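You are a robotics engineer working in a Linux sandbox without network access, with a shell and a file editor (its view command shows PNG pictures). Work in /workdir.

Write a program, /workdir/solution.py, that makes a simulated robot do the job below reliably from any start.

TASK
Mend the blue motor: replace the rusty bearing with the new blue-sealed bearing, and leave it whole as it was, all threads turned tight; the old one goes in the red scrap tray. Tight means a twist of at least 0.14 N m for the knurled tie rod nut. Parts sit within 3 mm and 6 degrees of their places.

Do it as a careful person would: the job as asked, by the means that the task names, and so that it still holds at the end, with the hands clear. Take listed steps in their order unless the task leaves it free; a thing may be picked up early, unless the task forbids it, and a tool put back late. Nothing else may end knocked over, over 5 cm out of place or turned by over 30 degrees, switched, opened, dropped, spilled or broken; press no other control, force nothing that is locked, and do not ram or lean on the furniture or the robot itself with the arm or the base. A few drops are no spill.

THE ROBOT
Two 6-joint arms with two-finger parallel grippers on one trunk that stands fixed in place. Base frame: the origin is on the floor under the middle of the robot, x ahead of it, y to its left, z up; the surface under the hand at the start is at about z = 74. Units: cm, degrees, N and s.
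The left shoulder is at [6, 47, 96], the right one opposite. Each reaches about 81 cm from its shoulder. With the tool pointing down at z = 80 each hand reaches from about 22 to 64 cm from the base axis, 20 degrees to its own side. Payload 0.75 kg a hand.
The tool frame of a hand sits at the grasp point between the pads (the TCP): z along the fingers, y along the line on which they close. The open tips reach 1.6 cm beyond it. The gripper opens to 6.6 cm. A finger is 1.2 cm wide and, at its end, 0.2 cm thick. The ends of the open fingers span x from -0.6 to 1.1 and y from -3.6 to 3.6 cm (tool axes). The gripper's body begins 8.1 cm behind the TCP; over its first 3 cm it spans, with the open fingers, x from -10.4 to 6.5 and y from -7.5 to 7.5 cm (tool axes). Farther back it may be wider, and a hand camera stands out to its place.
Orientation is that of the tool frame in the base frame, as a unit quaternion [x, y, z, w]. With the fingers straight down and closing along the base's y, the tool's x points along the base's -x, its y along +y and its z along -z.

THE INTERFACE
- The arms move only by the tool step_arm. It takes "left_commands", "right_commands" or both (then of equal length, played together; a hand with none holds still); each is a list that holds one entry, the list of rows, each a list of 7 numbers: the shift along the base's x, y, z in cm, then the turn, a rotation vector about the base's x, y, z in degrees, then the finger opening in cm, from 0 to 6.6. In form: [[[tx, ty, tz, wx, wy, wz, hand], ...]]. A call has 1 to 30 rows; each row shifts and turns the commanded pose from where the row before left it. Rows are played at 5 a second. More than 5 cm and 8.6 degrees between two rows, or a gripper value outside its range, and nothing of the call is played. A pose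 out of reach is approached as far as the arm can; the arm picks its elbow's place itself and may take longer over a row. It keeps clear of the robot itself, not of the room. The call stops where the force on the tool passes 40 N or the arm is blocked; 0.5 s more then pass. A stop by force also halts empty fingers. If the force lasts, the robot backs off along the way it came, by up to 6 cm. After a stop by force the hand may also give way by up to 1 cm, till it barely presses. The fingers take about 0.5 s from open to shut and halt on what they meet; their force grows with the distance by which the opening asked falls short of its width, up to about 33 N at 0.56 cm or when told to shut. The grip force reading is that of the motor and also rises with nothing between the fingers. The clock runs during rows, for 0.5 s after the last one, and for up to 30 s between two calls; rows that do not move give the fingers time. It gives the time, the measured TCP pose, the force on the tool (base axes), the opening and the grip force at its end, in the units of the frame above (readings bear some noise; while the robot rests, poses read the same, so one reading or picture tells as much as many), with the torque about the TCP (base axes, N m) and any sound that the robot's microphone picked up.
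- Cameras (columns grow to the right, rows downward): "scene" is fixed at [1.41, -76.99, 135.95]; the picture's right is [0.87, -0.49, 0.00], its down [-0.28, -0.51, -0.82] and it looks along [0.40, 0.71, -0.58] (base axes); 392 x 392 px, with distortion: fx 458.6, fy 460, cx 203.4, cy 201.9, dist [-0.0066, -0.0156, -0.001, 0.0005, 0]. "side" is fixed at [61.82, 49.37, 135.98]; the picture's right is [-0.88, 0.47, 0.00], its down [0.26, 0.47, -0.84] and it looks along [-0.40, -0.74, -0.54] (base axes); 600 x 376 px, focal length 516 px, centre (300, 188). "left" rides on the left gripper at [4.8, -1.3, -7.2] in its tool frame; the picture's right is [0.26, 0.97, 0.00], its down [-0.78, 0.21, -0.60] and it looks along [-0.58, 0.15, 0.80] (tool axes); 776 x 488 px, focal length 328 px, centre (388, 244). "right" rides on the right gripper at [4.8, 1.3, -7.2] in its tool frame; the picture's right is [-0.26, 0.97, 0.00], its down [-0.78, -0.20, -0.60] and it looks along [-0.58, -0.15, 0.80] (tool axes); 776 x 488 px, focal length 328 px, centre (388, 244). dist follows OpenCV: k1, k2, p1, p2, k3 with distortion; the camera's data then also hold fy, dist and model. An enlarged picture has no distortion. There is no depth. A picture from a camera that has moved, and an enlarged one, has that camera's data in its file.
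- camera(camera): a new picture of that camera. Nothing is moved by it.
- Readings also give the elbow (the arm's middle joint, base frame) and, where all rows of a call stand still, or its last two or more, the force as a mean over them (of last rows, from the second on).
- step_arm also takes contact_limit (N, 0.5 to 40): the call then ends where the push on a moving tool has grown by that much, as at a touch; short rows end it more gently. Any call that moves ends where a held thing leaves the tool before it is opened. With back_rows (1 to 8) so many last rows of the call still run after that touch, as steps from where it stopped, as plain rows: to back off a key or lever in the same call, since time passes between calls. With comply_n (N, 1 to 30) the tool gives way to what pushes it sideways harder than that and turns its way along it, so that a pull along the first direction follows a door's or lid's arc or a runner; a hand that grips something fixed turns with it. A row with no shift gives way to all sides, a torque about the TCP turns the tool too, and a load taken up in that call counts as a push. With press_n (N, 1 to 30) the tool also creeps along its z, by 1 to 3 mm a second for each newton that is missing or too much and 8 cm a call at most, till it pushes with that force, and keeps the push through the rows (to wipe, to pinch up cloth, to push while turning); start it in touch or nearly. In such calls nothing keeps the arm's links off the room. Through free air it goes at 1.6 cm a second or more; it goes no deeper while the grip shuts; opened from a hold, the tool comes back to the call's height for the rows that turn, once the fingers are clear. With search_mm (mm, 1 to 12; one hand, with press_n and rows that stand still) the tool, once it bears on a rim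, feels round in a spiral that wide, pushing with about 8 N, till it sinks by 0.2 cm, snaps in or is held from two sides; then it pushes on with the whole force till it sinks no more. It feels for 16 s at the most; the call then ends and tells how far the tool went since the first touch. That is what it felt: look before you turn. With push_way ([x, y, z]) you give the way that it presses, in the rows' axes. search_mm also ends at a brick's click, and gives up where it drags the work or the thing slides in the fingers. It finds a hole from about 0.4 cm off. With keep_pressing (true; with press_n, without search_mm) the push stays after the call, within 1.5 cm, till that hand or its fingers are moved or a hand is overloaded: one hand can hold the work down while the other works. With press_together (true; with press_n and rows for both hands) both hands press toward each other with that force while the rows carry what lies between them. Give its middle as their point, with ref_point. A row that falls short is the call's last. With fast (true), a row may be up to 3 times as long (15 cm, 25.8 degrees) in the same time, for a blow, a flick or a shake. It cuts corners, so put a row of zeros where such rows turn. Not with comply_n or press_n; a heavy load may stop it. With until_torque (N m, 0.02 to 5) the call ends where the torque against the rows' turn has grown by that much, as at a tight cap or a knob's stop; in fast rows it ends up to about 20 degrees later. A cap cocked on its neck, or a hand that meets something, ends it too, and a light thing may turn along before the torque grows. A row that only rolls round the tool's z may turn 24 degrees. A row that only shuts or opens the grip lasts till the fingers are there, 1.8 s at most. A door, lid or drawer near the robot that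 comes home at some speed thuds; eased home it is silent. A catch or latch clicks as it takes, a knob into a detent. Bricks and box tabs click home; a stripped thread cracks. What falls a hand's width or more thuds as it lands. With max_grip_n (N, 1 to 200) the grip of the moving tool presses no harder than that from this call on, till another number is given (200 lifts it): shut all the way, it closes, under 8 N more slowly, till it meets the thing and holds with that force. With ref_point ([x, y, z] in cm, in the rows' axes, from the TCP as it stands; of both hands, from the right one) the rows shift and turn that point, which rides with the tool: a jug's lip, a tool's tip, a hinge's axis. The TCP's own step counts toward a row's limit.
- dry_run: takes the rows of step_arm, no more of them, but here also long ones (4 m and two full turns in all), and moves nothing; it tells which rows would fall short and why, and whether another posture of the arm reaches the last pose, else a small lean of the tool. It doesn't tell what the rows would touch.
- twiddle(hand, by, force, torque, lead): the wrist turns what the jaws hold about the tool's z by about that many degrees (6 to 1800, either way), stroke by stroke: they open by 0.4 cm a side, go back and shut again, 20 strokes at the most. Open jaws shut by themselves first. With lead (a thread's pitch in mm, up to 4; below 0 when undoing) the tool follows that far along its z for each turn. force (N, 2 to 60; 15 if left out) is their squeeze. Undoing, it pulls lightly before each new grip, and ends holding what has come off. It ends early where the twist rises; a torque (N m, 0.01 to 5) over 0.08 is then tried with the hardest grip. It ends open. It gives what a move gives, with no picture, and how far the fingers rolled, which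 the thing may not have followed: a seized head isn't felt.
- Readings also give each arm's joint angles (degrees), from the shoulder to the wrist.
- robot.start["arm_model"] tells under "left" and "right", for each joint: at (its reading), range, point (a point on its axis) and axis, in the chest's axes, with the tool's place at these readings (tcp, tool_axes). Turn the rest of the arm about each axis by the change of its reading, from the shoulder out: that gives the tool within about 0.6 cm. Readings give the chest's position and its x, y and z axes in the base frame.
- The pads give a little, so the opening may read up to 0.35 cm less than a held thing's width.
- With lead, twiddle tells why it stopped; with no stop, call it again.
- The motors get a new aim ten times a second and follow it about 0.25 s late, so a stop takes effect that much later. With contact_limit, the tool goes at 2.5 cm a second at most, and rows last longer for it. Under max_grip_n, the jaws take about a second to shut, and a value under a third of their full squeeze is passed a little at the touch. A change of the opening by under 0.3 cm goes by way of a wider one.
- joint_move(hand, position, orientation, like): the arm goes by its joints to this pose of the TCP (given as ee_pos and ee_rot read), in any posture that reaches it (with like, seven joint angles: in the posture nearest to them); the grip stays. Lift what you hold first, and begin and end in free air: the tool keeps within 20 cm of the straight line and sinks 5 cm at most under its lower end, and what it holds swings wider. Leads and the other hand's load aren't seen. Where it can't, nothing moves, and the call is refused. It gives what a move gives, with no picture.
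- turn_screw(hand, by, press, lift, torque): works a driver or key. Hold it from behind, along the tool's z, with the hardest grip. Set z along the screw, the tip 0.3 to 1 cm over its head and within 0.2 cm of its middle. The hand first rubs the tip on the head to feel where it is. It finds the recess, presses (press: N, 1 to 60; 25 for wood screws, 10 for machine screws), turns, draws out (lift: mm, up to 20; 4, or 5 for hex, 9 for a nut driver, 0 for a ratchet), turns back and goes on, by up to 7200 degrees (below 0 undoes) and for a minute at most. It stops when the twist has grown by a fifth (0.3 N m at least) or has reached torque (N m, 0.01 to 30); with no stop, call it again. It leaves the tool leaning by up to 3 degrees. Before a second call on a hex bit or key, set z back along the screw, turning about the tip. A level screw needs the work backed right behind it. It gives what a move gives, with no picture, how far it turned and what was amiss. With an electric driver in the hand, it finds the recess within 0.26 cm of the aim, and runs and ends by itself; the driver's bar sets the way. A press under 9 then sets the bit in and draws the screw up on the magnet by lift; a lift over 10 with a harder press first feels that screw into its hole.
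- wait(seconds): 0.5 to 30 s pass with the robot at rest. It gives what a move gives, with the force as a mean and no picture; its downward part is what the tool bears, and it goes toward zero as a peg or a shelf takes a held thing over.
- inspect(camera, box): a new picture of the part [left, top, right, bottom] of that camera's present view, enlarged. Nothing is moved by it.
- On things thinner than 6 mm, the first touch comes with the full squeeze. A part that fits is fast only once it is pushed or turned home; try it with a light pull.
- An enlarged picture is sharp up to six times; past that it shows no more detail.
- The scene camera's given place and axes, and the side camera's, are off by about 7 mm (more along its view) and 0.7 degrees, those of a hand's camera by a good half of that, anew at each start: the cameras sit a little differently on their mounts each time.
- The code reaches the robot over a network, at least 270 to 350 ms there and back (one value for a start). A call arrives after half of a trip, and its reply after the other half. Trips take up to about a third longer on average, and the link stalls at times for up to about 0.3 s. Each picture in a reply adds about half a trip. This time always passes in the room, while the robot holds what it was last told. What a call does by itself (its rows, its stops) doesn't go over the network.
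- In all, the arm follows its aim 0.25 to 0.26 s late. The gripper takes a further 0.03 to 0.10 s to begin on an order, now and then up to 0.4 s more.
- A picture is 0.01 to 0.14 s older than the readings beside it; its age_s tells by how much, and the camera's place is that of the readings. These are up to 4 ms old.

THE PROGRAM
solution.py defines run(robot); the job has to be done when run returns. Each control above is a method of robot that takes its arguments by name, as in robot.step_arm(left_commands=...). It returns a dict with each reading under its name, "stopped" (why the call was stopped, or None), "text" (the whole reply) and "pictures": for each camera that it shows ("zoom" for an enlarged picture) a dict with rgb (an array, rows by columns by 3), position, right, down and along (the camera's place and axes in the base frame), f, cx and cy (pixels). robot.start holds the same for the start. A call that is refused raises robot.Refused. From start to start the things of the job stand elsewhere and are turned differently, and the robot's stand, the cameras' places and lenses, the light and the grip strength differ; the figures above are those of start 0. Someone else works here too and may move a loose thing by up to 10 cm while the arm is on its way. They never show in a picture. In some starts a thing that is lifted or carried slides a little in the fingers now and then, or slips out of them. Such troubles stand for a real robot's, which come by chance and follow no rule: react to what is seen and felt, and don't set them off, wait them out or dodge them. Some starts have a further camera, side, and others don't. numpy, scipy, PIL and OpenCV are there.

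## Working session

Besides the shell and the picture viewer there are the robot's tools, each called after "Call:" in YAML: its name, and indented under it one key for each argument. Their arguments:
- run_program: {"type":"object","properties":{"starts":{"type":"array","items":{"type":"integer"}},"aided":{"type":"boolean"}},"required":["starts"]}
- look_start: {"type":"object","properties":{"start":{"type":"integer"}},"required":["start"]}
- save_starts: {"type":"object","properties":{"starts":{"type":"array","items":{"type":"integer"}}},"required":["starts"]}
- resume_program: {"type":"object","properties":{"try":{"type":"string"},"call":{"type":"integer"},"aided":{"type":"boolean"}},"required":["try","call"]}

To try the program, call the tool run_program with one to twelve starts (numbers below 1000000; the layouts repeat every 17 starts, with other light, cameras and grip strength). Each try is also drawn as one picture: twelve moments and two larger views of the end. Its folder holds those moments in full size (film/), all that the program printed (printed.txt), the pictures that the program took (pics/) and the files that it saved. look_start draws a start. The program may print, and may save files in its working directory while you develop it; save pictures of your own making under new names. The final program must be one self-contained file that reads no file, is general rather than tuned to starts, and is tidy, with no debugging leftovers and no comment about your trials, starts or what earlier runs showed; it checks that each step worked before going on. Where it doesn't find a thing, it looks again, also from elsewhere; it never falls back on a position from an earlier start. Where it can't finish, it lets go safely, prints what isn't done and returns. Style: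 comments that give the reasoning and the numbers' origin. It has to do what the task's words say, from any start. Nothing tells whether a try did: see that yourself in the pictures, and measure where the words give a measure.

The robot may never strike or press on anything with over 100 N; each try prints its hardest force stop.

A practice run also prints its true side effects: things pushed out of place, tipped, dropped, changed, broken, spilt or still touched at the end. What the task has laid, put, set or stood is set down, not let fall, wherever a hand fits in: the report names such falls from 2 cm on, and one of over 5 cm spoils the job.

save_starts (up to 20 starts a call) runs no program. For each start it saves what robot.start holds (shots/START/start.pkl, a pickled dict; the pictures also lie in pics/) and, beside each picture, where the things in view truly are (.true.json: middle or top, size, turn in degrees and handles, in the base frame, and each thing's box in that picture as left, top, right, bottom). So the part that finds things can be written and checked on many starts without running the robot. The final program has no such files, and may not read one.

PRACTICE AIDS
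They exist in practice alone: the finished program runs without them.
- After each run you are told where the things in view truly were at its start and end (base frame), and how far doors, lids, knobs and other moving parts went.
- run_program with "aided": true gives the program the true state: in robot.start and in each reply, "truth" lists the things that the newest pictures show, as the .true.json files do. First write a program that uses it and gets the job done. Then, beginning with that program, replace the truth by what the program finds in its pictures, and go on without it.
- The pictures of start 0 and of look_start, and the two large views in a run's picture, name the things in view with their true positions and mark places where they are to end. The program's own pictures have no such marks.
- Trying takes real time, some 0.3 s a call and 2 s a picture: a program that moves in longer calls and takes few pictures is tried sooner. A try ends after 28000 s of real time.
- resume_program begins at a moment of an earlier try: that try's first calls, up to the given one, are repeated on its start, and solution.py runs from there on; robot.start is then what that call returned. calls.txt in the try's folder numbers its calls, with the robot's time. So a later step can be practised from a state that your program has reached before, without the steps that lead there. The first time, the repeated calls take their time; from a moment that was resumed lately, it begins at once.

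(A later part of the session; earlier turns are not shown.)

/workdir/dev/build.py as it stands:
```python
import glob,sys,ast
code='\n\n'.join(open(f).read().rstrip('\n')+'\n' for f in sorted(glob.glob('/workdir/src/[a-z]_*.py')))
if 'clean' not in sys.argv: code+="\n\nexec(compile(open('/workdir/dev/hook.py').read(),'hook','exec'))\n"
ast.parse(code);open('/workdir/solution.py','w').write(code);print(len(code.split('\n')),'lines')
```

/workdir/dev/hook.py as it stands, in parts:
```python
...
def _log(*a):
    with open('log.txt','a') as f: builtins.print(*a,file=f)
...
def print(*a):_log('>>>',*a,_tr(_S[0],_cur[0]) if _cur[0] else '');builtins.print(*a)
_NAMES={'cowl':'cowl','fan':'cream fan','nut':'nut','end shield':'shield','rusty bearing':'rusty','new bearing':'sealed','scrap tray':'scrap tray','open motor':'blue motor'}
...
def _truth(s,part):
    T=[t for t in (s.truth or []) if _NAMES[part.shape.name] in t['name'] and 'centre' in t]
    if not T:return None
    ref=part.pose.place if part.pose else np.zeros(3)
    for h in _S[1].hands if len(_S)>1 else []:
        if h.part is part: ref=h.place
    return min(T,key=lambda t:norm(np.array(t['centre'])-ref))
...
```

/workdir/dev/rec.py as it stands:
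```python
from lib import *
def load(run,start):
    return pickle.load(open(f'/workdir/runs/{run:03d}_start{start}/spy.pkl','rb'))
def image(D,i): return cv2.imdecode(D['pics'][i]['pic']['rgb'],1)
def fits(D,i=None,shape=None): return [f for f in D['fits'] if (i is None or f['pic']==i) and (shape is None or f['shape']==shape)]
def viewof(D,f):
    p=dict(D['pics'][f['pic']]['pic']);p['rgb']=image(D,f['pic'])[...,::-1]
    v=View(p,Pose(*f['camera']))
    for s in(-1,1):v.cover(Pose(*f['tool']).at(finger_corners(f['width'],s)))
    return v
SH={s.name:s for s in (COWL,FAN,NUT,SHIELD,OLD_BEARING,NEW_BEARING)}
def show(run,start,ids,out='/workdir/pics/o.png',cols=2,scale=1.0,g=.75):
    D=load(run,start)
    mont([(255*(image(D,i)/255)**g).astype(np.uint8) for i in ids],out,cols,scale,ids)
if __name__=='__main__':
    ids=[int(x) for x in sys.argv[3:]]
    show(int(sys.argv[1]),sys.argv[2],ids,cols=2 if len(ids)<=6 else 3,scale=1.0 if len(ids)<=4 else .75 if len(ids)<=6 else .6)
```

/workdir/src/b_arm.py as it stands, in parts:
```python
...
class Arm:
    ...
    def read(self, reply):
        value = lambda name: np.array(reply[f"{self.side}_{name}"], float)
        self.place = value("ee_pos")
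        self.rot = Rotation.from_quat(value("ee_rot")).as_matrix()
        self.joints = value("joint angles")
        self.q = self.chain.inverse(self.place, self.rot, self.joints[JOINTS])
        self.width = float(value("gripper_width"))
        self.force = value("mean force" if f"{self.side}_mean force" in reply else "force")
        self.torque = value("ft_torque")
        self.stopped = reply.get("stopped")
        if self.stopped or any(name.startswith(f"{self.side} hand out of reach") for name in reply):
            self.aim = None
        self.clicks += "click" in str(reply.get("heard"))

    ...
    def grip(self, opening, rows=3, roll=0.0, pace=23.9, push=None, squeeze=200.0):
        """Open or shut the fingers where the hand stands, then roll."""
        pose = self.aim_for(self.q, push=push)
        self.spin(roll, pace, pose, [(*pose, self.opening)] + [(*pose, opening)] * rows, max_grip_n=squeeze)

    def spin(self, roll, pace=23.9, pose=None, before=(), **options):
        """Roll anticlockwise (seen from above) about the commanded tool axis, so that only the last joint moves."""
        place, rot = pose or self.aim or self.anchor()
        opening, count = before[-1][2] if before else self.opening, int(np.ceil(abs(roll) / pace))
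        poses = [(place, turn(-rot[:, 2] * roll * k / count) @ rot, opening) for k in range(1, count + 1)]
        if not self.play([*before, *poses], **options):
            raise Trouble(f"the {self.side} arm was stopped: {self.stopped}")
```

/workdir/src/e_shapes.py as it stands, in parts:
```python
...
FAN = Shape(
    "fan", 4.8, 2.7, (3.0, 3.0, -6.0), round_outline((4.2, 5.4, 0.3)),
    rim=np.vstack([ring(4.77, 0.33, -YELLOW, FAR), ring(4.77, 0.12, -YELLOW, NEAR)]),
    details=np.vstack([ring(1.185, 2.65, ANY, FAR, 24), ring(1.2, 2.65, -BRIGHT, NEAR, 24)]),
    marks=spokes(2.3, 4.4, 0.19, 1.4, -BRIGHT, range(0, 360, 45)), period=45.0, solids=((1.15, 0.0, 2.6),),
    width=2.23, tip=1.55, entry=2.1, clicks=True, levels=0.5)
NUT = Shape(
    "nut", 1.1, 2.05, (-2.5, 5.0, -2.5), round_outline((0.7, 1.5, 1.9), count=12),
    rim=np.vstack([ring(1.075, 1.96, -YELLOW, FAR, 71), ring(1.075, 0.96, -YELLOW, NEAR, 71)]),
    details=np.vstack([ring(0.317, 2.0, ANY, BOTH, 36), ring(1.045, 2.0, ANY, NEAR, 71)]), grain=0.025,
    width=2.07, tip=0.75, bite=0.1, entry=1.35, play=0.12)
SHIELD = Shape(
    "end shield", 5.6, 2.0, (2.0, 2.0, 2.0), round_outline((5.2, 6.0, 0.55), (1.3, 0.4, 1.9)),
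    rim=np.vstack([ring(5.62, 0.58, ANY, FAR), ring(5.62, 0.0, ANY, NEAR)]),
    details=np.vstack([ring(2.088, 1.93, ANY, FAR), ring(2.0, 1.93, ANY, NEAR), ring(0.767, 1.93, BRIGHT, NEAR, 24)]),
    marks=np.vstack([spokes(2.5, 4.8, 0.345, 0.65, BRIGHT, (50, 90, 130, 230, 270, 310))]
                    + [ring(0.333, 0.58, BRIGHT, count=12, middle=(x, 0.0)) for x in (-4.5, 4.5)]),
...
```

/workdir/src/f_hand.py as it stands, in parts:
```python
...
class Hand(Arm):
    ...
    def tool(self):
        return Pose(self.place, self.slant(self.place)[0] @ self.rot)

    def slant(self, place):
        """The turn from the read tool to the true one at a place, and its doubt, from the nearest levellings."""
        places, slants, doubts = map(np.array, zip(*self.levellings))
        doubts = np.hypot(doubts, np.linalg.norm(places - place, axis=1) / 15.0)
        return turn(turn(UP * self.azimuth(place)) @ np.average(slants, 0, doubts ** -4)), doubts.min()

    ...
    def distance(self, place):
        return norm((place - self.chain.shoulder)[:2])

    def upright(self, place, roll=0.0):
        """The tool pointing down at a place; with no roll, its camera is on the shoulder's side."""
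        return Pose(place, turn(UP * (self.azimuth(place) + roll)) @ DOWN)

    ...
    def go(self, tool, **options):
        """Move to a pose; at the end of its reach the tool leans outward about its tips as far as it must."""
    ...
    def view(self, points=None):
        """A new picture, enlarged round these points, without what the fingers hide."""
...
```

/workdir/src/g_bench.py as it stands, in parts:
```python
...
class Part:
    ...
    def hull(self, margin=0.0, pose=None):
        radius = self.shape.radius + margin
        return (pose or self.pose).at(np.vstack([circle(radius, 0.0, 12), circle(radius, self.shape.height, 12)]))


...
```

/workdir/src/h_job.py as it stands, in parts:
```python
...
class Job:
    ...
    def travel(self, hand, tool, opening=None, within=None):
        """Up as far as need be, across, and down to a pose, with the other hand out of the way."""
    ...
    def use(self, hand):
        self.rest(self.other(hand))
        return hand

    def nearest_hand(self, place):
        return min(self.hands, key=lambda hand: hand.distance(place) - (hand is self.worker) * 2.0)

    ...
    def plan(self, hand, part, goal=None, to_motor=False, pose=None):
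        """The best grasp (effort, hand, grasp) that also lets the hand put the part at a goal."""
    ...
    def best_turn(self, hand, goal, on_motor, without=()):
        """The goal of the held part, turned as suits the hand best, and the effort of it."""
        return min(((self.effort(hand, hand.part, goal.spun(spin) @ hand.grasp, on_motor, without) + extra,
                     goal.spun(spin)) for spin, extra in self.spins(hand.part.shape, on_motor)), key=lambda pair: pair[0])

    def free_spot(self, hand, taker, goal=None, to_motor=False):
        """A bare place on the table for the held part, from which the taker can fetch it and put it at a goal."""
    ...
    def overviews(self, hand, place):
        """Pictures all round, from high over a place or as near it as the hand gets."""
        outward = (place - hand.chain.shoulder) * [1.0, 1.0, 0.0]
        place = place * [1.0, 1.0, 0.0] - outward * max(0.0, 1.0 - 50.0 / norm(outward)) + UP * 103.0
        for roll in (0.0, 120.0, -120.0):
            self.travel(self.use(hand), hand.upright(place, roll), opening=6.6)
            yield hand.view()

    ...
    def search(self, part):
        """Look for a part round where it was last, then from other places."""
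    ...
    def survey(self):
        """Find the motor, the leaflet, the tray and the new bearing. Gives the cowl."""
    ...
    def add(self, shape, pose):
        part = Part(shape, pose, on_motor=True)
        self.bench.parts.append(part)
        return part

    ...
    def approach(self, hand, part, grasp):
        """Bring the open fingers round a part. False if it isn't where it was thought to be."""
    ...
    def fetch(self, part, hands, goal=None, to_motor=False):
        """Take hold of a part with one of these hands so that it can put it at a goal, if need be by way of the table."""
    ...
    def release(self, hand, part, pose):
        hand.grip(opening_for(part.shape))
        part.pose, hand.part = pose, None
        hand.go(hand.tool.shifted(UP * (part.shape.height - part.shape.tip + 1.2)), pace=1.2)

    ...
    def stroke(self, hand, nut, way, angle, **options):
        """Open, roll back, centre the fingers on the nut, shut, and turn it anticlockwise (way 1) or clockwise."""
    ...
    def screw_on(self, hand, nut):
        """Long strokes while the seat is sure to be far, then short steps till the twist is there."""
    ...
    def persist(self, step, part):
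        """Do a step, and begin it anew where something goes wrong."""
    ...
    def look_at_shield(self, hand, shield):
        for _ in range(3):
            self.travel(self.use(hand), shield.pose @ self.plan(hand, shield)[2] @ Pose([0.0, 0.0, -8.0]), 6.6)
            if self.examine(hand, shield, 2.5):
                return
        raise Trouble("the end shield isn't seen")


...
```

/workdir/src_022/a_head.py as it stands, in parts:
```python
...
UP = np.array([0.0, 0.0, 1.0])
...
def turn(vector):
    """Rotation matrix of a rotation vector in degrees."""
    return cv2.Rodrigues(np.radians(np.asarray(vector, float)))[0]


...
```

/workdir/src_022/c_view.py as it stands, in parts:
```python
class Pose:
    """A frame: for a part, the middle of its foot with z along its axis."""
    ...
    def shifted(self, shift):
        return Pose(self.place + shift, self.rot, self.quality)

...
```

```bash
cd /workdir && sed -n '/fit \[nut\]/,$p' runs/023_start12/log.txt | cut -c1-190; grep -h "sink\|heard: click" runs/023_start*/log.txt | grep -v "sink nut" | awk '{print $3,$4,$6,$7,$8,$9,$10}' | sort | awk 'NR%4==0' | head -30
```

```text
[115 t255] fit [nut]
    [118 t259] examine nut -> True [39.56 32.93 74.08] y-120.0 t0.0 q0.97 slant[ 4.06 -0.6 ] T[39.5, 32.9, 75.0] y-94.0 t0 pic18 fits[0.97]
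    [120 t262] examine nut -> True [39.54 33.01 74.21] y-120.0 t0.0 q0.91 slant[ 4.06 -0.63] T[39.5, 32.9, 75.0] y-94.0 t0 pic19 fits[0.91]
  [121 t264] approach nut -> True roll -7 lean 0.4 stretch 36.1 miss [-0.05  0.04 -0.03]
  [123 t268] insert [left]
    [127 t278] measure_hold nut -> [41.74  0.63 86.45] y-59.1 t2.4 q0.89 inhand[0.04 0.01 2.59] turn[-0.03  2.25  0.03] T[42.0, 0.7, 87.0] y-29.0 t2 pic20
    [141 t299] sink nut -> 0.42 F[ 11. -14.   4.] T[42.0, 0.5, 86.1] y-29.0 t0
    [142 t299] measure_hold nut -> [41.71  0.46 85.5 ] y-59.0 t0.8 q0.86 inhand[0.06 0.01 2.57] turn[ 0.22  0.69 -0.01] T[42.0, 0.5, 86.1] y-29.0 t0 pic21
  [142 t299] screw_on [left,nut]
  [194 t419] release nut -> None F[-9. 11. -2.] T[42.0, 0.5, 85.6] y-62.0 t0
  [195 t419] examine nut -> True [41.78  0.48 84.99] y-89.3 t0.0 q0.92 slant[ 3.84 -2.98] T[42.0, 0.5, 85.6] y-62.0 t0 pic22 fits[0.92]
[195 t419] fit [fan]
    [200 t430] examine fan -> True [45.74 22.89 74.19] y15.1 t0.0 q0.90 slant[ 4.21 -1.33] T[45.9, 22.9, 75.3] y-78.0 t0 pic23 fits[0.9]
    [204 t435] examine fan -> True [45.78 22.94 74.14] y15.5 t0.0 q0.85 slant[ 4.09 -1.29] T[45.9, 22.9, 75.3] y-78.0 t0 pic24 fits[0.85]
  [206 t439] approach fan -> True roll 32 lean 0.2 stretch 46.4 miss [-0.06 -0.02  0.02]
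  [208 t444] insert [left]
    [212 t451] measure_hold fan -> [41.77  4.94 90.3 ] y1.3 t0.4 q0.86 inhand[0.22 0.01 3.16] turn[-0.16  0.02  0.02] T[42.1, 4.9, 91.3] y-90.0 t0 pic25
    [222 t467] sink fan -> 0.09 F[  9. -10.   2.] T[42.0, 5.0, 88.4] y-90.0 t0
      ! 223  ['heard: snap']
    [226 t472] measure_hold fan -> [41.69  4.99 87.16] y0.8 t0.3 q0.86 inhand[ 0.25 -0.01  3.15] turn[0.57 0.7  0.16] T[42.0, 5.0, 88.3] y-90.0 t0 pic26
  [228 t476] release fan -> None F[ 2. -2. -4.] T[42.0, 5.0, 88.3] y-90.0 t0
  [229 t476] examine fan -> True [41.65  5.02 87.21] y0.5 t0.0 q0.86 slant[ 4.   -2.81] T[42.0, 5.0, 88.3] y-90.0 t0 pic27 fits[0.86]
[229 t476] fit [cowl]
    [233 t483] examine cowl -> True [31.43 21.1  74.27] y-0.2 t0.0 q0.96 slant[ 3.72 -2.15] T[31.8, 21.3, 77.9] y-93.0 t0 pic28 fits[0.96]
    [235 t486] examine cowl -> False  slant[ 3.51 -1.96] T[32.6, 28.1, 77.9] y-93.0 t0 pic29 fits[0.07, 0.08, 0.04, 0.07, 0.04, 0.05, 0.05, 0.07]
  [235 t486] approach cowl -> False 
    [238 t490] examine cowl -> False  slant[ 3.7  -2.17] T[32.6, 28.1, 77.9] y-93.0 t0 pic30 fits[0.05, 0.07, 0.05, 0.06, 0.04, 0.05, 0.06, 0.06]
    [238 t490] search [cowl]
      [240 t494] sighting cowl -> [31.68 27.85 74.37] y0.0 t0.0 q0.66 
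  [240 t494] approach cowl -> False 
    [242 t497] examine cowl -> True [32.29 27.96 74.25] y0.5 t0.0 q0.96 slant[ 3.94 -1.69] T[32.6, 28.1, 77.9] y-93.0 t0 pic32 fits[0.96]
    [244 t500] examine cowl -> True [32.45 28.07 74.2 ] y1.1 t0.0 q0.89 slant[ 3.62 -1.28] T[32.6, 28.1, 77.9] y-93.0 t0 pic33 fits[0.89]
  [246 t504] approach cowl -> True roll -9 lean 3.8 stretch 31.7 miss [-0.01  0.13 -0.04]
  [248 t508] insert [left]
      ! 249 stopped in row 2 (left hand): the held thing left the tool; the commanded pose is now the measured one []
>>> cowl: the left arm was stopped: stopped in row 2 (left hand): the held thing left the tool; the commanded pose is now the measured one T[32.8, 27.6, 77.9] y-92.0 t0
[249 t509] let_go [left,cowl]
[252 t514] fit [cowl]
    [254 t516] examine cowl -> True [32.62 27.42 74.24] y1.1 t0.0 q0.97 slant[ 3.94 -1.53] T[32.8, 27.6, 77.9] y-92.0 t0 pic34 fits[0.97]
    [256 t518] examine cowl -> True [32.72 27.56 74.21] y1.8 t0.0 q0.91 slant[ 3.59 -1.29] T[32.8, 27.6, 77.9] y-92.0 t0 pic35 fits[0.91]
  [258 t522] approach cowl -> True roll -7 lean 4.0 stretch 32.2 miss [-0.02  0.04 -0.07]
  [260 t526] insert [left]
    [264 t534] measure_hold cowl -> [41.69  5.1  90.77] y1.3 t0.6 q0.83 inhand[0.82 0.06 8.25] turn[-0.54 -0.2  -0.17] T[42.0, 5.0, 94.3] y-89.0 t0 pic36
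      ! 280  ['heard: snap']
    [281 t560] sink cowl -> -0.03 F[-8.  8.  1.] T[42.0, 5.0, 87.5] y-90.0 t0
    [285 t565] measure_hold cowl -> [41.7   5.05 83.92] y0.9 t0.1 q0.88 inhand[ 0.84 -0.03  8.23] turn[ 0.7   0.2  -0.12] T[42.0, 5.0, 87.5] y-90.0 t0 pic37
  [287 t570] release cowl -> None F[-2.  2. -5.] T[42.0, 5.0, 87.5] y-90.0 t0
  [288 t570] examine cowl -> True [41.67  5.08 83.96] y0.5 t0.0 q0.91 slant[ 4.01 -2.81] T[42.0, 5.0, 87.5] y-90.0 t0 pic38 fits[0.91]
END t 576.3 calls 290 pics 39 cpu 23
sink cowl -0.02 F[-2. 1. 10.] T[31.7,
sink cowl -0.04 F[ 3. -3. 12.]
sink cowl -0.08 F[ 2. -0. 14.]
sink cowl -0.33 F[1. 0. 5.] T[36.5,
sink cowl 0.07 F[-4. 3. 6.] T[52.0,
sink cowl 0.41 F[-6. 3. 8.] T[46.9,
sink fan -0.02 F[ 1. -1. 10.]
sink fan -0.05 F[-1. 0. 7.] T[32.9,
sink fan -0.06 F[-5. 2. 7.] T[51.1,
sink fan -0.25 F[-9. 4. 9.] T[45.9,
sink fan 0.09 F[ 9. -10. 2.]
sink fan 0.18 F[-4. 2. 9.] T[50.2,
```

```bash
cd /workdir && cat > dev/tw2.py <<'E'
import sys,glob,re
for d in sorted(glob.glob(f'/workdir/runs/{int(sys.argv[1]):03d}_start*')):
    S=open(d+'/spy.txt').read().split('\n');idx=[i for i,s in enumerate(S) if re.search(r' n1 \[[^]]*, -(13|14|23)\.\d+\] 0.0',s)]
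    if not idx:continue
    ends=[i for k,i in enumerate(idx) if k==len(idx)-1 or idx[k+1]-i>12]
    for last in ends:
        out=[]
        for s in S[last-9:last+3]:
            m=re.search(r'Tz(\S+) w(\S+).* y(\S+) t\d',s)
            if m:out.append(f"{'*' if ' n1 ' in s else ''}{float(m.group(3)):.0f}"+(f"({100*float(m.group(1)):.0f})" if ' n1 ' in s else ''))
        print(d[-7:],' '.join(out))
E
python3 dev/tw2.py 23; cd dev; python3 rec.py 22 0 37 38 39 40
```

```text
_start0 *44(6) *20(-2) *-4(3) *-28(2) *-51(5) *-73(26) -73 -73 -73 *-79(37) -80 -80
_start1 *55(1) *31(2) *7(2) *-17(1) *-41(5) *-58(20) -58 -58 -58 *-62(31) -62 -62
start10 *80(3) *56(-1) *32(-1) *8(5) *-15(3) *-34(16) -34 -34 -34 *-40(29) -41 -41
start12 *-8(-1) *-31(12) *-54(24) -54 -54 -54 -54 -54 -54 *-61(29) -62 -62
start15 *58(1) *35(4) *11(1) *-13(6) *-36(18) -37 -37 -37 -37 *-46(24) -46 -46
start16 *-23(-1) *-46(10) *-65(26) -65 -65 -65 -65 -65 *-65(9) *-68(22) -68 -68
_start2 *32(0) *8(0) *-15(1) *-33(10) *-42(33) -42 -42 -42 *-42(10) *-45(29) -46 -46
_start3 *30(3) *6(7) *-18(-1) *-42(5) *-62(13) -62 -62 -62 -61 *-64(23) -64 -64
_start4 *-56(-2) *-80(11) *-101(35) -101 -101 -101 -101 -101 *-102(11) *-102(25) -102 -102
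_start6 *26(2) *2(4) *-21(11) *-34(11) *-47(25) -48 -48 -48 *-48(10) *-48(26) -48 -48
_start8 *-84(25) -84 -84 -84 *-84(17) -85 -85 -84 *-85(11) *-85(26) -85 -85
_start9 *52(2) *28(3) *4(4) *-20(2) *-44(8) *-53(20) -53 -53 -53 *-59(27) -60 -60
```

View /workdir/pics/o.png

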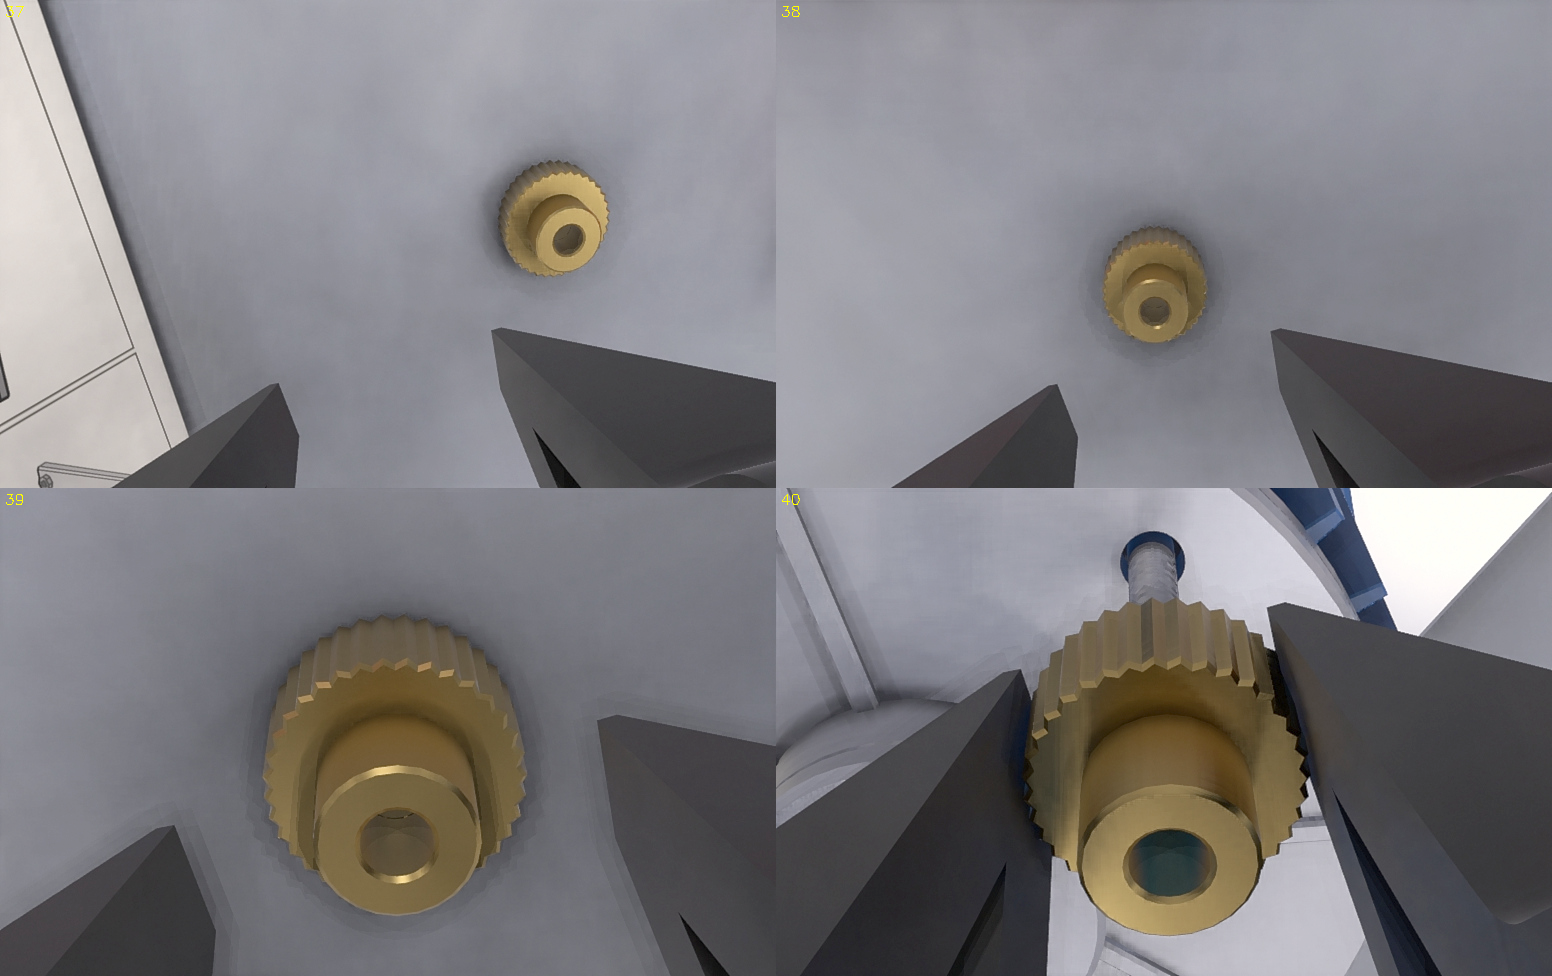

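```bash
cd /workdir && sed -i 's/self.clicks += "click" in str(reply.get("heard"))/self.clicks += any(sound in str(reply.get("heard")) for sound in ("click", "snap"))/' src/b_arm.py && cat > dev/drop1.py <<'E'
import os
def _slow(self,hand,nut,tag):
    self.stroke(hand,nut,1,0.0);out=[]
    for k in range(12):
        hand.spin(2.5);t=_truth(_S[0],nut);out.append(f"{t['yaw']:.0f}({100*hand.torque[2]:.0f})")
    _log('>>> BREAK',tag,' '.join(out))
def _shots(self,part,hand):
    s=_S[0]
    hand.part=None;hand.go(hand.tool.shifted(UP*max(2,95-hand.place[2])),opening=6.6)
    s.wait(seconds=6);s.camera(camera='scene')
    guess=hand.place*[1,1,0]+[0,0,74];part.pose=Pose(guess)
    seen={}
    for v in self.overviews(hand,hand.place):
        for t in s.truth:
            if _NAMES[part.shape.name] in t['name'] and 'centre' in t and not(part.shape is NUT and t['tilt']==0 and abs(t['centre'][2]-85.6)<.05):seen=t
    _log('>>> FELL',part.shape.name,seen,'from',guess)
    if not seen:return
    c=np.array(seen['centre']);part.pose=Pose(c-UP*part.shape.height/2)
    hand=self.nearest_hand(c)
    for roll,up in((0,9.),(100,7.),(-100,7.),(-100,4.)):
        up+=part.shape.radius
        self.travel(self.use(hand),hand.upright(c+UP*up,roll),part.shape.width+1.2)
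        v=hand.view(part.hull(2.0 if up>6 else .8))
        s.fits.append(dict(pic=len(s.pics)-1,shape=part.shape.name,guess=part.pose,pose=part.pose,args=('fell',seen),camera=Pose(v.place,v.axes.T),tool=hand.tool,slant=hand.slant(hand.place)[0],width=hand.width,held=False))
def _work(self):
    bench=self.bench;rng=np.random.default_rng(int(abs(self.hands[0].camera.place[0])*1e4))
    cowl=self.survey();cowl.hand=self.worker
    self.persist(self.park,cowl)
    bench.motor=Pose(cowl.seat.place-UP*9.6)
    fan=self.add(FAN,bench.motor.shifted(UP*12.9));fan.hand=self.worker
    self.persist(self.park,fan)
    shield=self.add(SHIELD,bench.motor.shifted(UP*10.0))
    self.look_at_shield(self.worker,shield)
    nuts=[self.add(NUT,shield.pose@Pose([x,0,.6])) for x in(-4.5,4.5)]
    nut=min(nuts,key=lambda nut:self.worker.distance(nut.pose.place))
    hand=nut.hand=self.worker
    self.approach(hand,nut,self.plan(hand,nut)[2])
    _slow(self,hand,nut,'orig')
    self.stroke(hand,nut,1,100.);nut.undone=90.;nut.started=True
    self.screw_on(hand,nut);_slow(self,hand,nut,'mine');nut.started=False
    self.release(hand,nut,nut.pose)
    hand=self.fetch(nut,[nut.hand])
    if rng.random()<.4:
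        hand.go(hand.tool.shifted(np.r_[rng.normal(0,.4,2),rng.uniform(.5,3)]))
    else:
        goal=self.free_spot(hand,hand)@hand.grasp
        self.travel(hand,Pose(goal.place+UP*rng.uniform(4,9),goal.rot@turn([0,rng.uniform(15,35),0])))
    hand.grip(3.3)
    try:_shots(self,nut,hand)
    except Trouble as e:_log('>>>',e)
    part=fan if rng.random()<.5 else cowl
    hand=self.fetch(part,[part.hand],part.seat,True)
    a=rng.uniform(0,6.3)
    self.travel(hand,(self.best_turn(hand,part.seat,True)[1]@hand.grasp).shifted(UP*(part.shape.entry+1.2)+rng.uniform(.3,3)*np.array([np.cos(a),np.sin(a),0])))
    hand.grip(part.shape.width+1.2)
    _shots(self,part,hand)
Job.work=_work
E
echo drop1 > dev/mode.txt; python3 dev/build.py
```

```text
1289 lines
```

Call:
run_program:
  starts: [17,18,19,20,21,22,23,24,25,27,28,32]
  aided: true

```text
start 17: the program ran to its end; ended at 436 s after 216 calls; force stops 0; side effects: none; picture: runs/024_start17/film.png
truly, at the start (base frame, cm): blue-sealed bearing middle [46.6, -11.9, 74.5], turned -38.0 degrees; end shield middle [37.0, 0.0, 85.0], turned -90.0 degrees; knurled tie rod nut middle [37.0, 4.5, 85.6], turned -90.0 degrees; knurled tie rod nut middle [37.0, -4.5, 85.6], turned -90.0 degrees; cream fan middle [37.0, 0.0, 88.3], turned -90.0 degrees; blue fan cowl middle [37.0, 0.0, 87.5], turned -90.0 degrees; scrap top [32.5, -24.1, 74.4], turned 73.0 degrees; red scrap tray middle [32.5, -24.1, 75.5], turned 73.0 degrees; leaflet middle [64.3, -22.3, 87.3], turned -95.0 degrees
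truly, at the end (base frame, cm): blue-sealed bearing middle [46.6, -11.9, 74.5], turned -38.0 degrees; end shield middle [37.0, 0.0, 85.0], turned -90.0 degrees; knurled tie rod nut middle [37.0, -4.5, 85.6], turned -90.0 degrees; cream fan middle [36.1, 1.0, 89.2], turned -93.0 degrees; blue fan cowl middle [53.5, 11.6, 77.9], turned -67.0 degrees; scrap top [32.5, -24.1, 74.4], turned 73.0 degrees; red scrap tray middle [32.5, -24.1, 75.5], turned 73.0 degrees; leaflet middle [64.3, -22.3, 87.3], turned -95.0 degrees

start 18: the program ran to its end; ended at 410 s after 206 calls; force stops 0; side effects: none; picture: runs/024_start18/film.png
truly, at the start (base frame, cm): blue-sealed bearing middle [41.8, -0.6, 74.5], turned 129.0 degrees; end shield middle [42.0, 15.0, 85.0], turned -90.0 degrees; knurled tie rod nut middle [42.0, 10.5, 85.6], turned -90.0 degrees; cream fan middle [42.0, 15.0, 88.3], turned -90.0 degrees; blue fan cowl middle [42.0, 15.0, 87.5], turned -90.0 degrees; scrap top [35.5, -13.6, 74.4], turned -121.0 degrees; red scrap tray middle [35.5, -13.6, 75.5], turned -121.0 degrees
truly, at the end (base frame, cm): blue-sealed bearing middle [41.8, -0.6, 74.5], turned 129.0 degrees; end shield middle [42.0, 15.0, 85.0], turned -90.0 degrees; knurled tie rod nut middle [25.0, 31.5, 75.0], turned -176.0 degrees; knurled tie rod nut middle [42.0, 10.5, 85.6], turned -90.0 degrees; cream fan middle [38.4, 33.2, 75.3], turned -57.0 degrees; blue fan cowl middle [39.5, 19.4, 85.8], turned -90.0 degrees; scrap top [35.5, -13.6, 74.4], turned -121.0 degrees; red scrap tray middle [35.5, -13.6, 75.5], turned -121.0 degrees

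start 19: the program ran to its end; ended at 415 s after 203 calls; force stops 0; side effects: none; picture: runs/024_start19/film.png
truly, at the start (base frame, cm): blue-sealed bearing middle [38.3, 0.1, 74.5], turned 3.0 degrees; end shield middle [37.0, 15.0, 85.0], turned -90.0 degrees; knurled tie rod nut middle [37.0, 10.5, 85.6], turned -90.0 degrees; cream fan middle [37.0, 15.0, 88.3], turned -90.0 degrees; blue fan cowl middle [37.0, 15.0, 87.5], turned -90.0 degrees; scrap top [33.8, -16.3, 74.4], turned -65.0 degrees; red scrap tray middle [33.8, -16.3, 75.5], turned -65.0 degrees
truly, at the end (base frame, cm): blue-sealed bearing middle [38.3, 0.1, 74.5], turned 3.0 degrees; end shield middle [37.0, 15.0, 85.0], turned -90.0 degrees; knurled tie rod nut middle [37.0, 10.5, 85.6], turned -90.0 degrees; cream fan middle [36.9, 32.7, 75.3], turned -65.0 degrees; blue fan cowl middle [36.0, 20.0, 85.8], turned -103.0 degrees; scrap top [33.8, -16.3, 74.4], turned -65.0 degrees; red scrap tray middle [33.8, -16.3, 75.5], turned -65.0 degrees

start 20: the program ran to its end; ended at 430 s after 209 calls; force stops 0; side effects: none; picture: runs/024_start20/film.png
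truly, at the start (base frame, cm): blue-sealed bearing middle [28.6, -4.4, 74.5], turned -165.0 degrees; cream fan middle [42.0, 0.0, 88.3], turned -90.0 degrees; blue fan cowl middle [42.0, 0.0, 87.5], turned -90.0 degrees; scrap top [32.2, -21.1, 74.4], turned -104.0 degrees; red scrap tray middle [32.2, -21.1, 75.5], turned -104.0 degrees
truly, at the end (base frame, cm): blue-sealed bearing middle [28.6, -4.4, 74.5], turned -165.0 degrees; end shield middle [42.0, 0.0, 85.0], turned -90.0 degrees; knurled tie rod nut middle [42.0, -4.5, 85.6], turned -90.0 degrees; cream fan middle [42.2, 11.6, 77.5], turned 83.0 degrees; blue fan cowl middle [36.4, 18.3, 77.9], turned -76.0 degrees; scrap top [32.2, -21.1, 74.4], turned -104.0 degrees; red scrap tray middle [32.2, -21.1, 75.5], turned -104.0 degrees

start 21: the program ran to its end; ended at 442 s after 223 calls; force stops 0; side effects: none; picture: runs/024_start21/film.png
truly, at the start (base frame, cm): blue-sealed bearing middle [36.7, -2.2, 74.5], turned -157.0 degrees; cream fan middle [47.0, 10.0, 88.3], turned -90.0 degrees; blue fan cowl middle [47.0, 10.0, 87.5], turned -90.0 degrees; scrap top [50.3, -20.9, 74.4], turned -116.0 degrees; red bus ring middle [35.0, 96.0, 76.8], turned -90.0 degrees; red scrap tray middle [50.3, -20.9, 75.5], turned -116.0 degrees; blue bus ring middle [51.0, 96.0, 76.8], turned -90.0 degrees
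truly, at the end (base frame, cm): blue-sealed bearing middle [36.7, -2.2, 74.5], turned -157.0 degrees; end shield middle [47.0, 10.0, 85.0], turned -90.0 degrees; knurled tie rod nut middle [29.4, 22.1, 75.0], turned 110.0 degrees; knurled tie rod nut middle [47.0, 5.5, 85.6], turned -90.0 degrees; cream fan middle [51.0, 27.9, 75.3], turned -39.0 degrees; blue fan cowl middle [46.2, 15.7, 86.0], turned -32.0 degrees; scrap top [50.3, -20.9, 74.4], turned -116.0 degrees; leaflet middle [72.2, -5.7, 87.3], turned -81.0 degrees; red scrap tray middle [50.3, -20.9, 75.5], turned -116.0 degrees

start 22: the program ran to its end; ended at 420 s after 216 calls; force stops 0; side effects: none; picture: runs/024_start22/film.png
truly, at the start (base frame, cm): blue-sealed bearing middle [30.8, -3.1, 74.5], turned 103.0 degrees; knurled tie rod nut middle [37.0, 14.5, 85.6], turned -90.0 degrees; knurled tie rod nut middle [37.0, 5.5, 85.6], turned -90.0 degrees; cream fan middle [37.0, 10.0, 88.3], turned -90.0 degrees; blue fan cowl middle [37.0, 10.0, 87.5], turned -90.0 degrees; scrap top [33.7, -24.8, 74.4], turned -69.0 degrees; red scrap tray middle [33.7, -24.8, 75.5], turned -69.0 degrees; leaflet middle [65.5, -3.4, 87.3], turned -80.0 degrees
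truly, at the end (base frame, cm): blue-sealed bearing middle [30.8, -3.1, 74.5], turned 103.0 degrees; end shield middle [37.0, 10.0, 85.0], turned -90.0 degrees; knurled tie rod nut middle [51.0, 14.6, 75.0], turned 119.0 degrees; knurled tie rod nut middle [37.0, 5.5, 85.6], turned -90.0 degrees; cream fan middle [32.5, 27.8, 75.3], turned -62.0 degrees; blue fan cowl middle [38.7, 8.9, 87.9], turned -63.0 degrees; rusty bearing middle [37.0, 10.0, 84.9], turned -90.0 degrees; scrap top [33.7, -24.8, 74.4], turned -69.0 degrees; red scrap tray middle [33.7, -24.8, 75.5], turned -69.0 degrees; leaflet middle [65.5, -3.4, 87.3], turned -80.0 degrees

start 23: the program ran to its end; ended at 402 s after 210 calls; force stops 0; side effects: none; picture: runs/024_start23/film.png
truly, at the start (base frame, cm): blue-sealed bearing middle [34.1, -11.3, 74.5], turned 104.0 degrees; end shield middle [42.0, 10.0, 85.0], turned -90.0 degrees; cream fan middle [42.0, 10.0, 88.3], turned -90.0 degrees; blue fan cowl middle [42.0, 10.0, 87.5], turned -90.0 degrees; scrap top [40.6, -24.7, 74.4], turned -94.0 degrees; red scrap tray middle [40.6, -24.7, 75.5], turned -94.0 degrees; leaflet middle [63.4, -10.4, 87.3], turned -87.0 degrees
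truly, at the end (base frame, cm): blue-sealed bearing middle [34.1, -11.3, 74.5], turned 104.0 degrees; end shield middle [42.0, 10.0, 85.0], turned -90.0 degrees; knurled tie rod nut middle [19.7, 23.2, 75.0], turned 24.0 degrees; knurled tie rod nut middle [42.0, 5.5, 85.6], turned -90.0 degrees; cream fan middle [41.9, 11.1, 89.2], turned -79.0 degrees; blue fan cowl middle [52.1, 25.9, 77.9], turned -77.0 degrees; scrap top [40.6, -24.7, 74.4], turned -94.0 degrees; red scrap tray middle [40.6, -24.7, 75.5], turned -94.0 degrees; leaflet middle [63.4, -10.4, 87.3], turned -87.0 degrees

start 24: the program ran to its end; ended at 405 s after 209 calls; force stops 0; side effects: none; picture: runs/024_start24/film.png
truly, at the start (base frame, cm): blue-sealed bearing middle [44.3, -5.1, 74.5], turned 143.0 degrees; end shield middle [37.0, 10.0, 85.0], turned -90.0 degrees; knurled tie rod nut middle [37.0, 14.5, 85.6], turned -90.0 degrees; knurled tie rod nut middle [37.0, 5.5, 85.6], turned -90.0 degrees; cream fan middle [37.0, 10.0, 88.3], turned -90.0 degrees; blue fan cowl middle [37.0, 10.0, 87.5], turned -90.0 degrees; scrap top [39.4, -21.9, 74.4], turned -124.0 degrees; red scrap tray middle [39.4, -21.9, 75.5], turned -124.0 degrees; leaflet middle [62.5, -17.4, 87.3], turned -98.0 degrees
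truly, at the end (base frame, cm): blue-sealed bearing middle [44.3, -5.1, 74.5], turned 143.0 degrees; end shield middle [37.0, 10.0, 85.0], turned -90.0 degrees; knurled tie rod nut middle [37.5, 13.0, 85.8], turned 10.0 degrees; knurled tie rod nut middle [37.0, 5.5, 85.6], turned -90.0 degrees; cream fan middle [33.2, 28.2, 75.3], turned -62.0 degrees; blue fan cowl middle [40.0, 9.4, 88.0], turned -91.0 degrees; scrap top [39.4, -21.9, 74.4], turned -124.0 degrees; red scrap tray middle [39.4, -21.9, 75.5], turned -124.0 degrees; leaflet middle [62.5, -17.4, 87.3], turned -98.0 degrees

start 25: the program ran to its end; ended at 410 s after 211 calls; force stops 0; side effects: none; picture: runs/024_start25/film.png
truly, at the start (base frame, cm): blue-sealed bearing middle [24.7, 2.3, 74.5], turned 5.0 degrees; cream fan middle [37.0, 10.0, 88.3], turned -90.0 degrees; blue fan cowl middle [37.0, 10.0, 87.5], turned -90.0 degrees; scrap top [33.6, -11.6, 74.4], turned 55.0 degrees; red scrap tray middle [33.6, -11.6, 75.5], turned 55.0 degrees; leaflet middle [62.5, -22.9, 87.3], turned -101.0 degrees
truly, at the end (base frame, cm): blue-sealed bearing middle [24.7, 2.3, 74.5], turned 5.0 degrees; end shield middle [37.0, 10.0, 85.0], turned -90.0 degrees; knurled tie rod nut middle [37.6, 51.8, 75.1], turned 77.0 degrees; cream fan middle [32.9, 28.0, 75.3], turned -63.0 degrees; blue fan cowl middle [32.6, 7.6, 85.8], turned -103.0 degrees; scrap top [33.6, -11.6, 74.4], turned 55.0 degrees; red scrap tray middle [33.6, -11.6, 75.5], turned 55.0 degrees; leaflet middle [62.5, -22.9, 87.3], turned -101.0 degrees

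start 27: the program ran to its end; ended at 423 s after 216 calls; force stops 0; side effects: none; picture: runs/024_start27/film.png
truly, at the start (base frame, cm): blue-sealed bearing middle [29.2, 12.2, 74.5], turned -115.0 degrees; cream fan middle [42.0, 5.0, 88.3], turned -90.0 degrees; blue fan cowl middle [42.0, 5.0, 87.5], turned -90.0 degrees; scrap top [36.8, -26.5, 74.4], turned -123.0 degrees; red scrap tray middle [36.8, -26.5, 75.5], turned -123.0 degrees
truly, at the end (base frame, cm): blue-sealed bearing middle [29.2, 12.2, 74.5], turned -115.0 degrees; end shield middle [42.0, 5.0, 85.0], turned -90.0 degrees; knurled tie rod nut middle [42.0, 0.5, 85.6], turned -90.0 degrees; cream fan middle [29.2, 4.0, 75.3], turned 23.0 degrees; blue fan cowl middle [48.0, 22.8, 77.9], turned -74.0 degrees; scrap top [36.8, -26.5, 74.4], turned -123.0 degrees; red scrap tray middle [36.8, -26.5, 75.5], turned -123.0 degrees

start 28: the program ran to its end; ended at 404 s after 210 calls; force stops 0; side effects: none; picture: runs/024_start28/film.png
truly, at the start (base frame, cm): blue-sealed bearing middle [25.2, 0.2, 74.5], turned -40.0 degrees; end shield middle [42.0, 10.0, 85.0], turned -90.0 degrees; cream fan middle [42.0, 10.0, 88.3], turned -90.0 degrees; blue fan cowl middle [42.0, 10.0, 87.5], turned -90.0 degrees; scrap top [34.5, -13.2, 74.4], turned 58.0 degrees; red scrap tray middle [34.5, -13.2, 75.5], turned 58.0 degrees
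truly, at the end (base frame, cm): blue-sealed bearing middle [25.2, 0.2, 74.5], turned -40.0 degrees; end shield middle [42.0, 10.0, 85.0], turned -90.0 degrees; knurled tie rod nut middle [28.8, 23.9, 75.0], turned 160.0 degrees; knurled tie rod nut middle [42.0, 5.5, 85.6], turned -90.0 degrees; cream fan middle [43.0, 25.1, 77.1], turned 78.0 degrees; blue fan cowl middle [52.0, 25.8, 77.9], turned -76.0 degrees; scrap top [34.5, -13.2, 74.4], turned 58.0 degrees; red scrap tray middle [34.5, -13.2, 75.5], turned 58.0 degrees; leaflet middle [64.2, -24.6, 87.3], turned -108.0 degrees

start 32: the program ran to its end; ended at 459 s after 231 calls; force stops 0; side effects: none; picture: runs/024_start32/film.png
truly, at the start (base frame, cm): blue-sealed bearing middle [27.5, -11.4, 74.5], turned 151.0 degrees; end shield middle [37.0, 5.0, 85.0], turned -90.0 degrees; knurled tie rod nut middle [37.0, 0.5, 85.6], turned -90.0 degrees; cream fan middle [37.0, 5.0, 88.3], turned -90.0 degrees; blue fan cowl middle [37.0, 5.0, 87.5], turned -90.0 degrees; scrap top [38.7, -13.5, 74.4], turned 82.0 degrees; red scrap tray middle [38.7, -13.5, 75.5], turned 82.0 degrees
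truly, at the end (base frame, cm): blue-sealed bearing middle [27.5, -11.4, 74.5], turned 151.0 degrees; end shield middle [37.0, 5.0, 85.0], turned -90.0 degrees; knurled tie rod nut middle [37.0, 0.5, 85.6], turned -90.0 degrees; cream fan middle [22.5, 9.0, 75.3], turned -115.0 degrees; blue fan cowl middle [47.0, 20.9, 77.9], turned -65.0 degrees; rusty bearing middle [37.0, 5.0, 84.9], turned -90.0 degrees; scrap top [38.7, -13.5, 74.4], turned 82.0 degrees; red scrap tray middle [38.7, -13.5, 75.5], turned 82.0 degrees; leaflet middle [64.3, -27.1, 87.3], turned -73.0 degrees
```

```bash
cd /workdir && for d in runs/024_start*; do echo "== $d"; grep -h ">>>\|Error\|Trouble" $d/log.txt | sed "s/'name': '[^']*', //; s/'size': [^]]*], //; s/'box': [^]]*]//" | cut -c1-170; done
```

```text
== runs/024_start17
>>> BREAK orig -88(-3) -86(-6) -83(-3) -81(-3) -78(-1) -75(-2) -73(-1) -70(-3) -68(-4) -65(0) -63(2) -60(0)
>>> BREAK mine -106(-14) -106(-16) -104(-23) -101(-20) -99(-15) -96(-14) -94(-11) -91(-13) -88(-8) -86(-9) -83(-8) -81(-7)
>>> FELL nut {'centre': [39.3, 32.3, 75.1], 'yaw': 35.0, 'tilt': 90, 'foot_top_z': [73.6, 76.5]} from [38.68 28.03 74.  ]
>>> FELL fan {'centre': [36.1, 1.0, 89.2], 'yaw': -93.0, 'tilt': 51, 'foot_top_z': [83.3, 95.0]} from [36.93 -0.05 74.  ]
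== runs/024_start18
>>> BREAK orig -88(-4) -86(-4) -83(-4) -80(-6) -78(-1) -75(-3) -73(-6) -70(4) -68(-7) -65(-1) -63(-7) -60(-13)
>>> BREAK mine -114(-12) -113(-17) -113(-19) -113(-25) -110(-22) -108(-24) -105(-14) -102(-14) -100(-17) -97(-12) -94(-10) -92(-7)
>>> FELL nut {'centre': [25.0, 31.5, 75.0], 'yaw': -176.0, 'tilt': 180, 'foot_top_z': [74.0, 76.1]} from [26.25 23.04 74.  ]
>>> FELL cowl {'centre': [39.5, 19.4, 85.8], 'yaw': -90.0, 'tilt': 48, 'foot_top_z': [77.3, 94.2]} from [40.83 16.33 74.  ]
== runs/024_start19
>>> BREAK orig -89(-9) -87(-8) -84(-11) -82(-12) -79(-11) -77(-16) -74(-6) -71(-8) -69(-7) -67(-7) -64(5) -62(-10)
>>> BREAK mine -109(-22) -109(-20) -109(-9) -109(-16) -108(-9) -108(-23) -108(-32) -105(-23) -102(-20) -100(-20) -97(-25) -95(-12)
>>> FELL nut {'centre': [41.2, 36.4, 75.1], 'yaw': 170.0, 'tilt': 90, 'foot_top_z': [73.6, 76.5]} from [48.81 39.01 74.  ]
>>> FELL cowl {'centre': [36.0, 20.0, 85.8], 'yaw': -103.0, 'tilt': 48, 'foot_top_z': [77.5, 94.1]} from [39.  16.1 74. ]
== runs/024_start20
>>> BREAK orig -89(-7) -87(-8) -84(-7) -82(-9) -79(-3) -77(-10) -74(-3) -71(-5) -69(-1) -67(-4) -65(-7) -62(-3)
>>> BREAK mine -106(-20) -103(-19) -101(-16) -98(-13) -95(-11) -93(-10) -90(-10) -88(-9) -85(-9) -83(-6) -80(-5) -77(-9)
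>>> FELL nut {'centre': [49.9, 27.0, 75.1], 'yaw': 147.0, 'tilt': 90, 'foot_top_z': [74.0, 76.1]} from [41.98 30.79 74.  ]
>>> FELL fan {'centre': [42.2, 11.6, 77.5], 'yaw': 83.0, 'tilt': 127, 'foot_top_z': [71.8, 83.2]} from [42.41  1.22 74.  ]
== runs/024_start21
>>> BREAK orig -88(-6) -86(-5) -83(-7) -81(-2) -78(-2) -76(-3) -73(0) -70(-2) -68(0) -65(-2) -63(-4) -60(-1)
>>> BREAK mine -107(-10) -107(-5) -107(-4) -107(-18) -107(-18) -106(-20) -104(-17) -102(-22) -100(-20) -97(-17) -94(-10) -92(-10)
>>> FELL nut {'centre': [29.4, 22.1, 75.0], 'yaw': 110.0, 'tilt': 180, 'foot_top_z': [74.0, 76.1]} from [28.93 13.65 74.  ]
>>> FELL cowl {'centre': [46.2, 15.7, 86.0], 'yaw': -32.0, 'tilt': 54, 'foot_top_z': [76.9, 95.1]} from [47.45 10.6  74.  ]
== runs/024_start22
>>> BREAK orig -88(-6) -86(-4) -84(-2) -81(-2) -78(1) -76(-3) -73(2) -71(0) -68(0) -66(4) -63(0) -61(0)
>>> BREAK mine -109(-18) -107(-28) -104(-24) -102(-19) -99(-18) -96(-9) -94(-13) -91(-7) -88(-8) -86(-4) -83(-5) -81(-6)
>>> FELL nut {'centre': [51.0, 14.6, 75.0], 'yaw': 119.0, 'tilt': 180, 'foot_top_z': [74.0, 76.1]} from [37.62 14.3  74.  ]
>>> FELL cowl {'centre': [38.7, 8.9, 87.9], 'yaw': -63.0, 'tilt': 12, 'foot_top_z': [82.3, 93.5]} from [37.98  9.78 74.  ]
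== runs/024_start23
>>> BREAK orig -91(-2) -90(-10) -87(-7) -85(-9) -83(-4) -81(-5) -77(-4) -75(-3) -73(-3) -70(-4) -68(-5) -66(1)
>>> BREAK mine -104(-28) -102(-23) -99(-22) -96(-15) -94(-18) -91(-7) -89(-15) -86(-12) -84(-11) -81(-4) -79(-9) -76(-8)
>>> FELL nut {'centre': [19.7, 23.2, 75.0], 'yaw': 24.0, 'tilt': 180, 'foot_top_z': [74.0, 76.1]} from [27.63 21.9  74.  ]
>>> FELL fan {'centre': [41.9, 11.1, 89.2], 'yaw': -79.0, 'tilt': 48, 'foot_top_z': [84.7, 93.8]} from [42.47  9.76 74.  ]
== runs/024_start24
>>> BREAK orig -88(-13) -86(-10) -83(-7) -81(-11) -78(-5) -76(-7) -73(-7) -71(-3) -69(-3) -66(-3) -63(-8) -61(-4)
>>> BREAK mine -112(-24) -112(-23) -111(-27) -111(-21) -111(-19) -110(-18) -110(-11) -110(-16) -110(-25) -109(-26) -107(-30) -104(-22)
>>> FELL nut {'centre': [37.5, 13.0, 85.8], 'yaw': 10.0, 'tilt': 18, 'foot_top_z': [84.3, 87.2]} from [37.09 13.9  74.  ]
>>> FELL cowl {'centre': [40.0, 9.4, 88.0], 'yaw': -91.0, 'tilt': 13, 'foot_top_z': [82.6, 93.4]} from [39.55  9.6  74.  ]
== runs/024_start25
>>> BREAK orig -88(-8) -85(-4) -83(-7) -81(-1) -78(-5) -76(0) -73(-2) -71(0) -68(-3) -65(0) -63(-2) -61(-4)
>>> BREAK mine -114(-25) -114(-19) -113(-24) -113(-17) -113(-8) -112(-7) -112(-14) -112(-16) -112(-23) -109(-22) -107(-21) -104(-21)
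>>> FELL nut {'centre': [37.6, 51.8, 75.1], 'yaw': 77.0, 'tilt': 90, 'foot_top_z': [73.6, 76.5]} from [38.48 38.19 74.  ]
>>> FELL cowl {'centre': [32.6, 7.6, 85.8], 'yaw': -103.0, 'tilt': 48, 'foot_top_z': [76.8, 94.7]} from [35.83  7.74 74.  ]
== runs/024_start27
>>> BREAK orig -88(-12) -86(-8) -83(-8) -81(-6) -78(-7) -76(-8) -73(-7) -71(-10) -68(-7) -66(-2) -64(-7) -61(-8)
>>> BREAK mine -113(-24) -112(-22) -112(-15) -111(-18) -111(-14) -111(-13) -111(-22) -110(-30) -108(-29) -106(-25) -103(-26) -101(-16)
>>> FELL nut {'centre': [40.2, 29.7, 75.0], 'yaw': 123.0, 'tilt': 67, 'foot_top_z': [73.3, 76.7]} from [37.66 33.05 74.  ]
>>> FELL fan {'centre': [29.2, 4.0, 75.3], 'yaw': 23.0, 'tilt': 0, 'foot_top_z': [74.0, 76.7]} from [41.17  3.78 74.  ]
== runs/024_start28
>>> BREAK orig -90(-5) -89(-5) -86(-6) -84(-4) -82(-4) -79(-5) -76(-4) -74(-6) -71(0) -69(0) -66(-3) -64(3)
>>> BREAK mine -104(-14) -104(-11) -104(-9) -103(-11) -103(-10) -103(-5) -103(-4) -103(-3) -103(-5) -102(-5) -101(-12) -99(-16)
>>> FELL nut {'centre': [28.8, 23.9, 75.0], 'yaw': 160.0, 'tilt': 65, 'foot_top_z': [73.6, 76.4]} from [27.46 21.8  74.  ]
>>> FELL fan {'centre': [43.0, 25.1, 77.1], 'yaw': 78.0, 'tilt': 135, 'foot_top_z': [71.8, 82.5]} from [42.02 11.78 74.  ]
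== runs/024_start32
>>> BREAK orig -88(-6) -86(-5) -83(-9) -81(-4) -79(-8) -76(-3) -74(-5) -71(-6) -69(-7) -66(-6) -63(-3) -61(-5)
>>> BREAK mine -107(-21) -107(-20) -107(-17) -106(-20) -106(-12) -106(-13) -105(-11) -105(-6) -105(-9) -105(-3) -105(-8) -105(-12)
>>> FELL nut {'centre': [37.6, 35.0, 75.0], 'yaw': -27.0, 'tilt': 67, 'foot_top_z': [73.3, 76.7]} from [40.38 32.84 74.  ]
>>> FELL fan {'centre': [22.5, 9.0, 75.3], 'yaw': -115.0, 'tilt': 180, 'foot_top_z': [74.0, 76.7]} from [34.82  2.75 74.  ]
```

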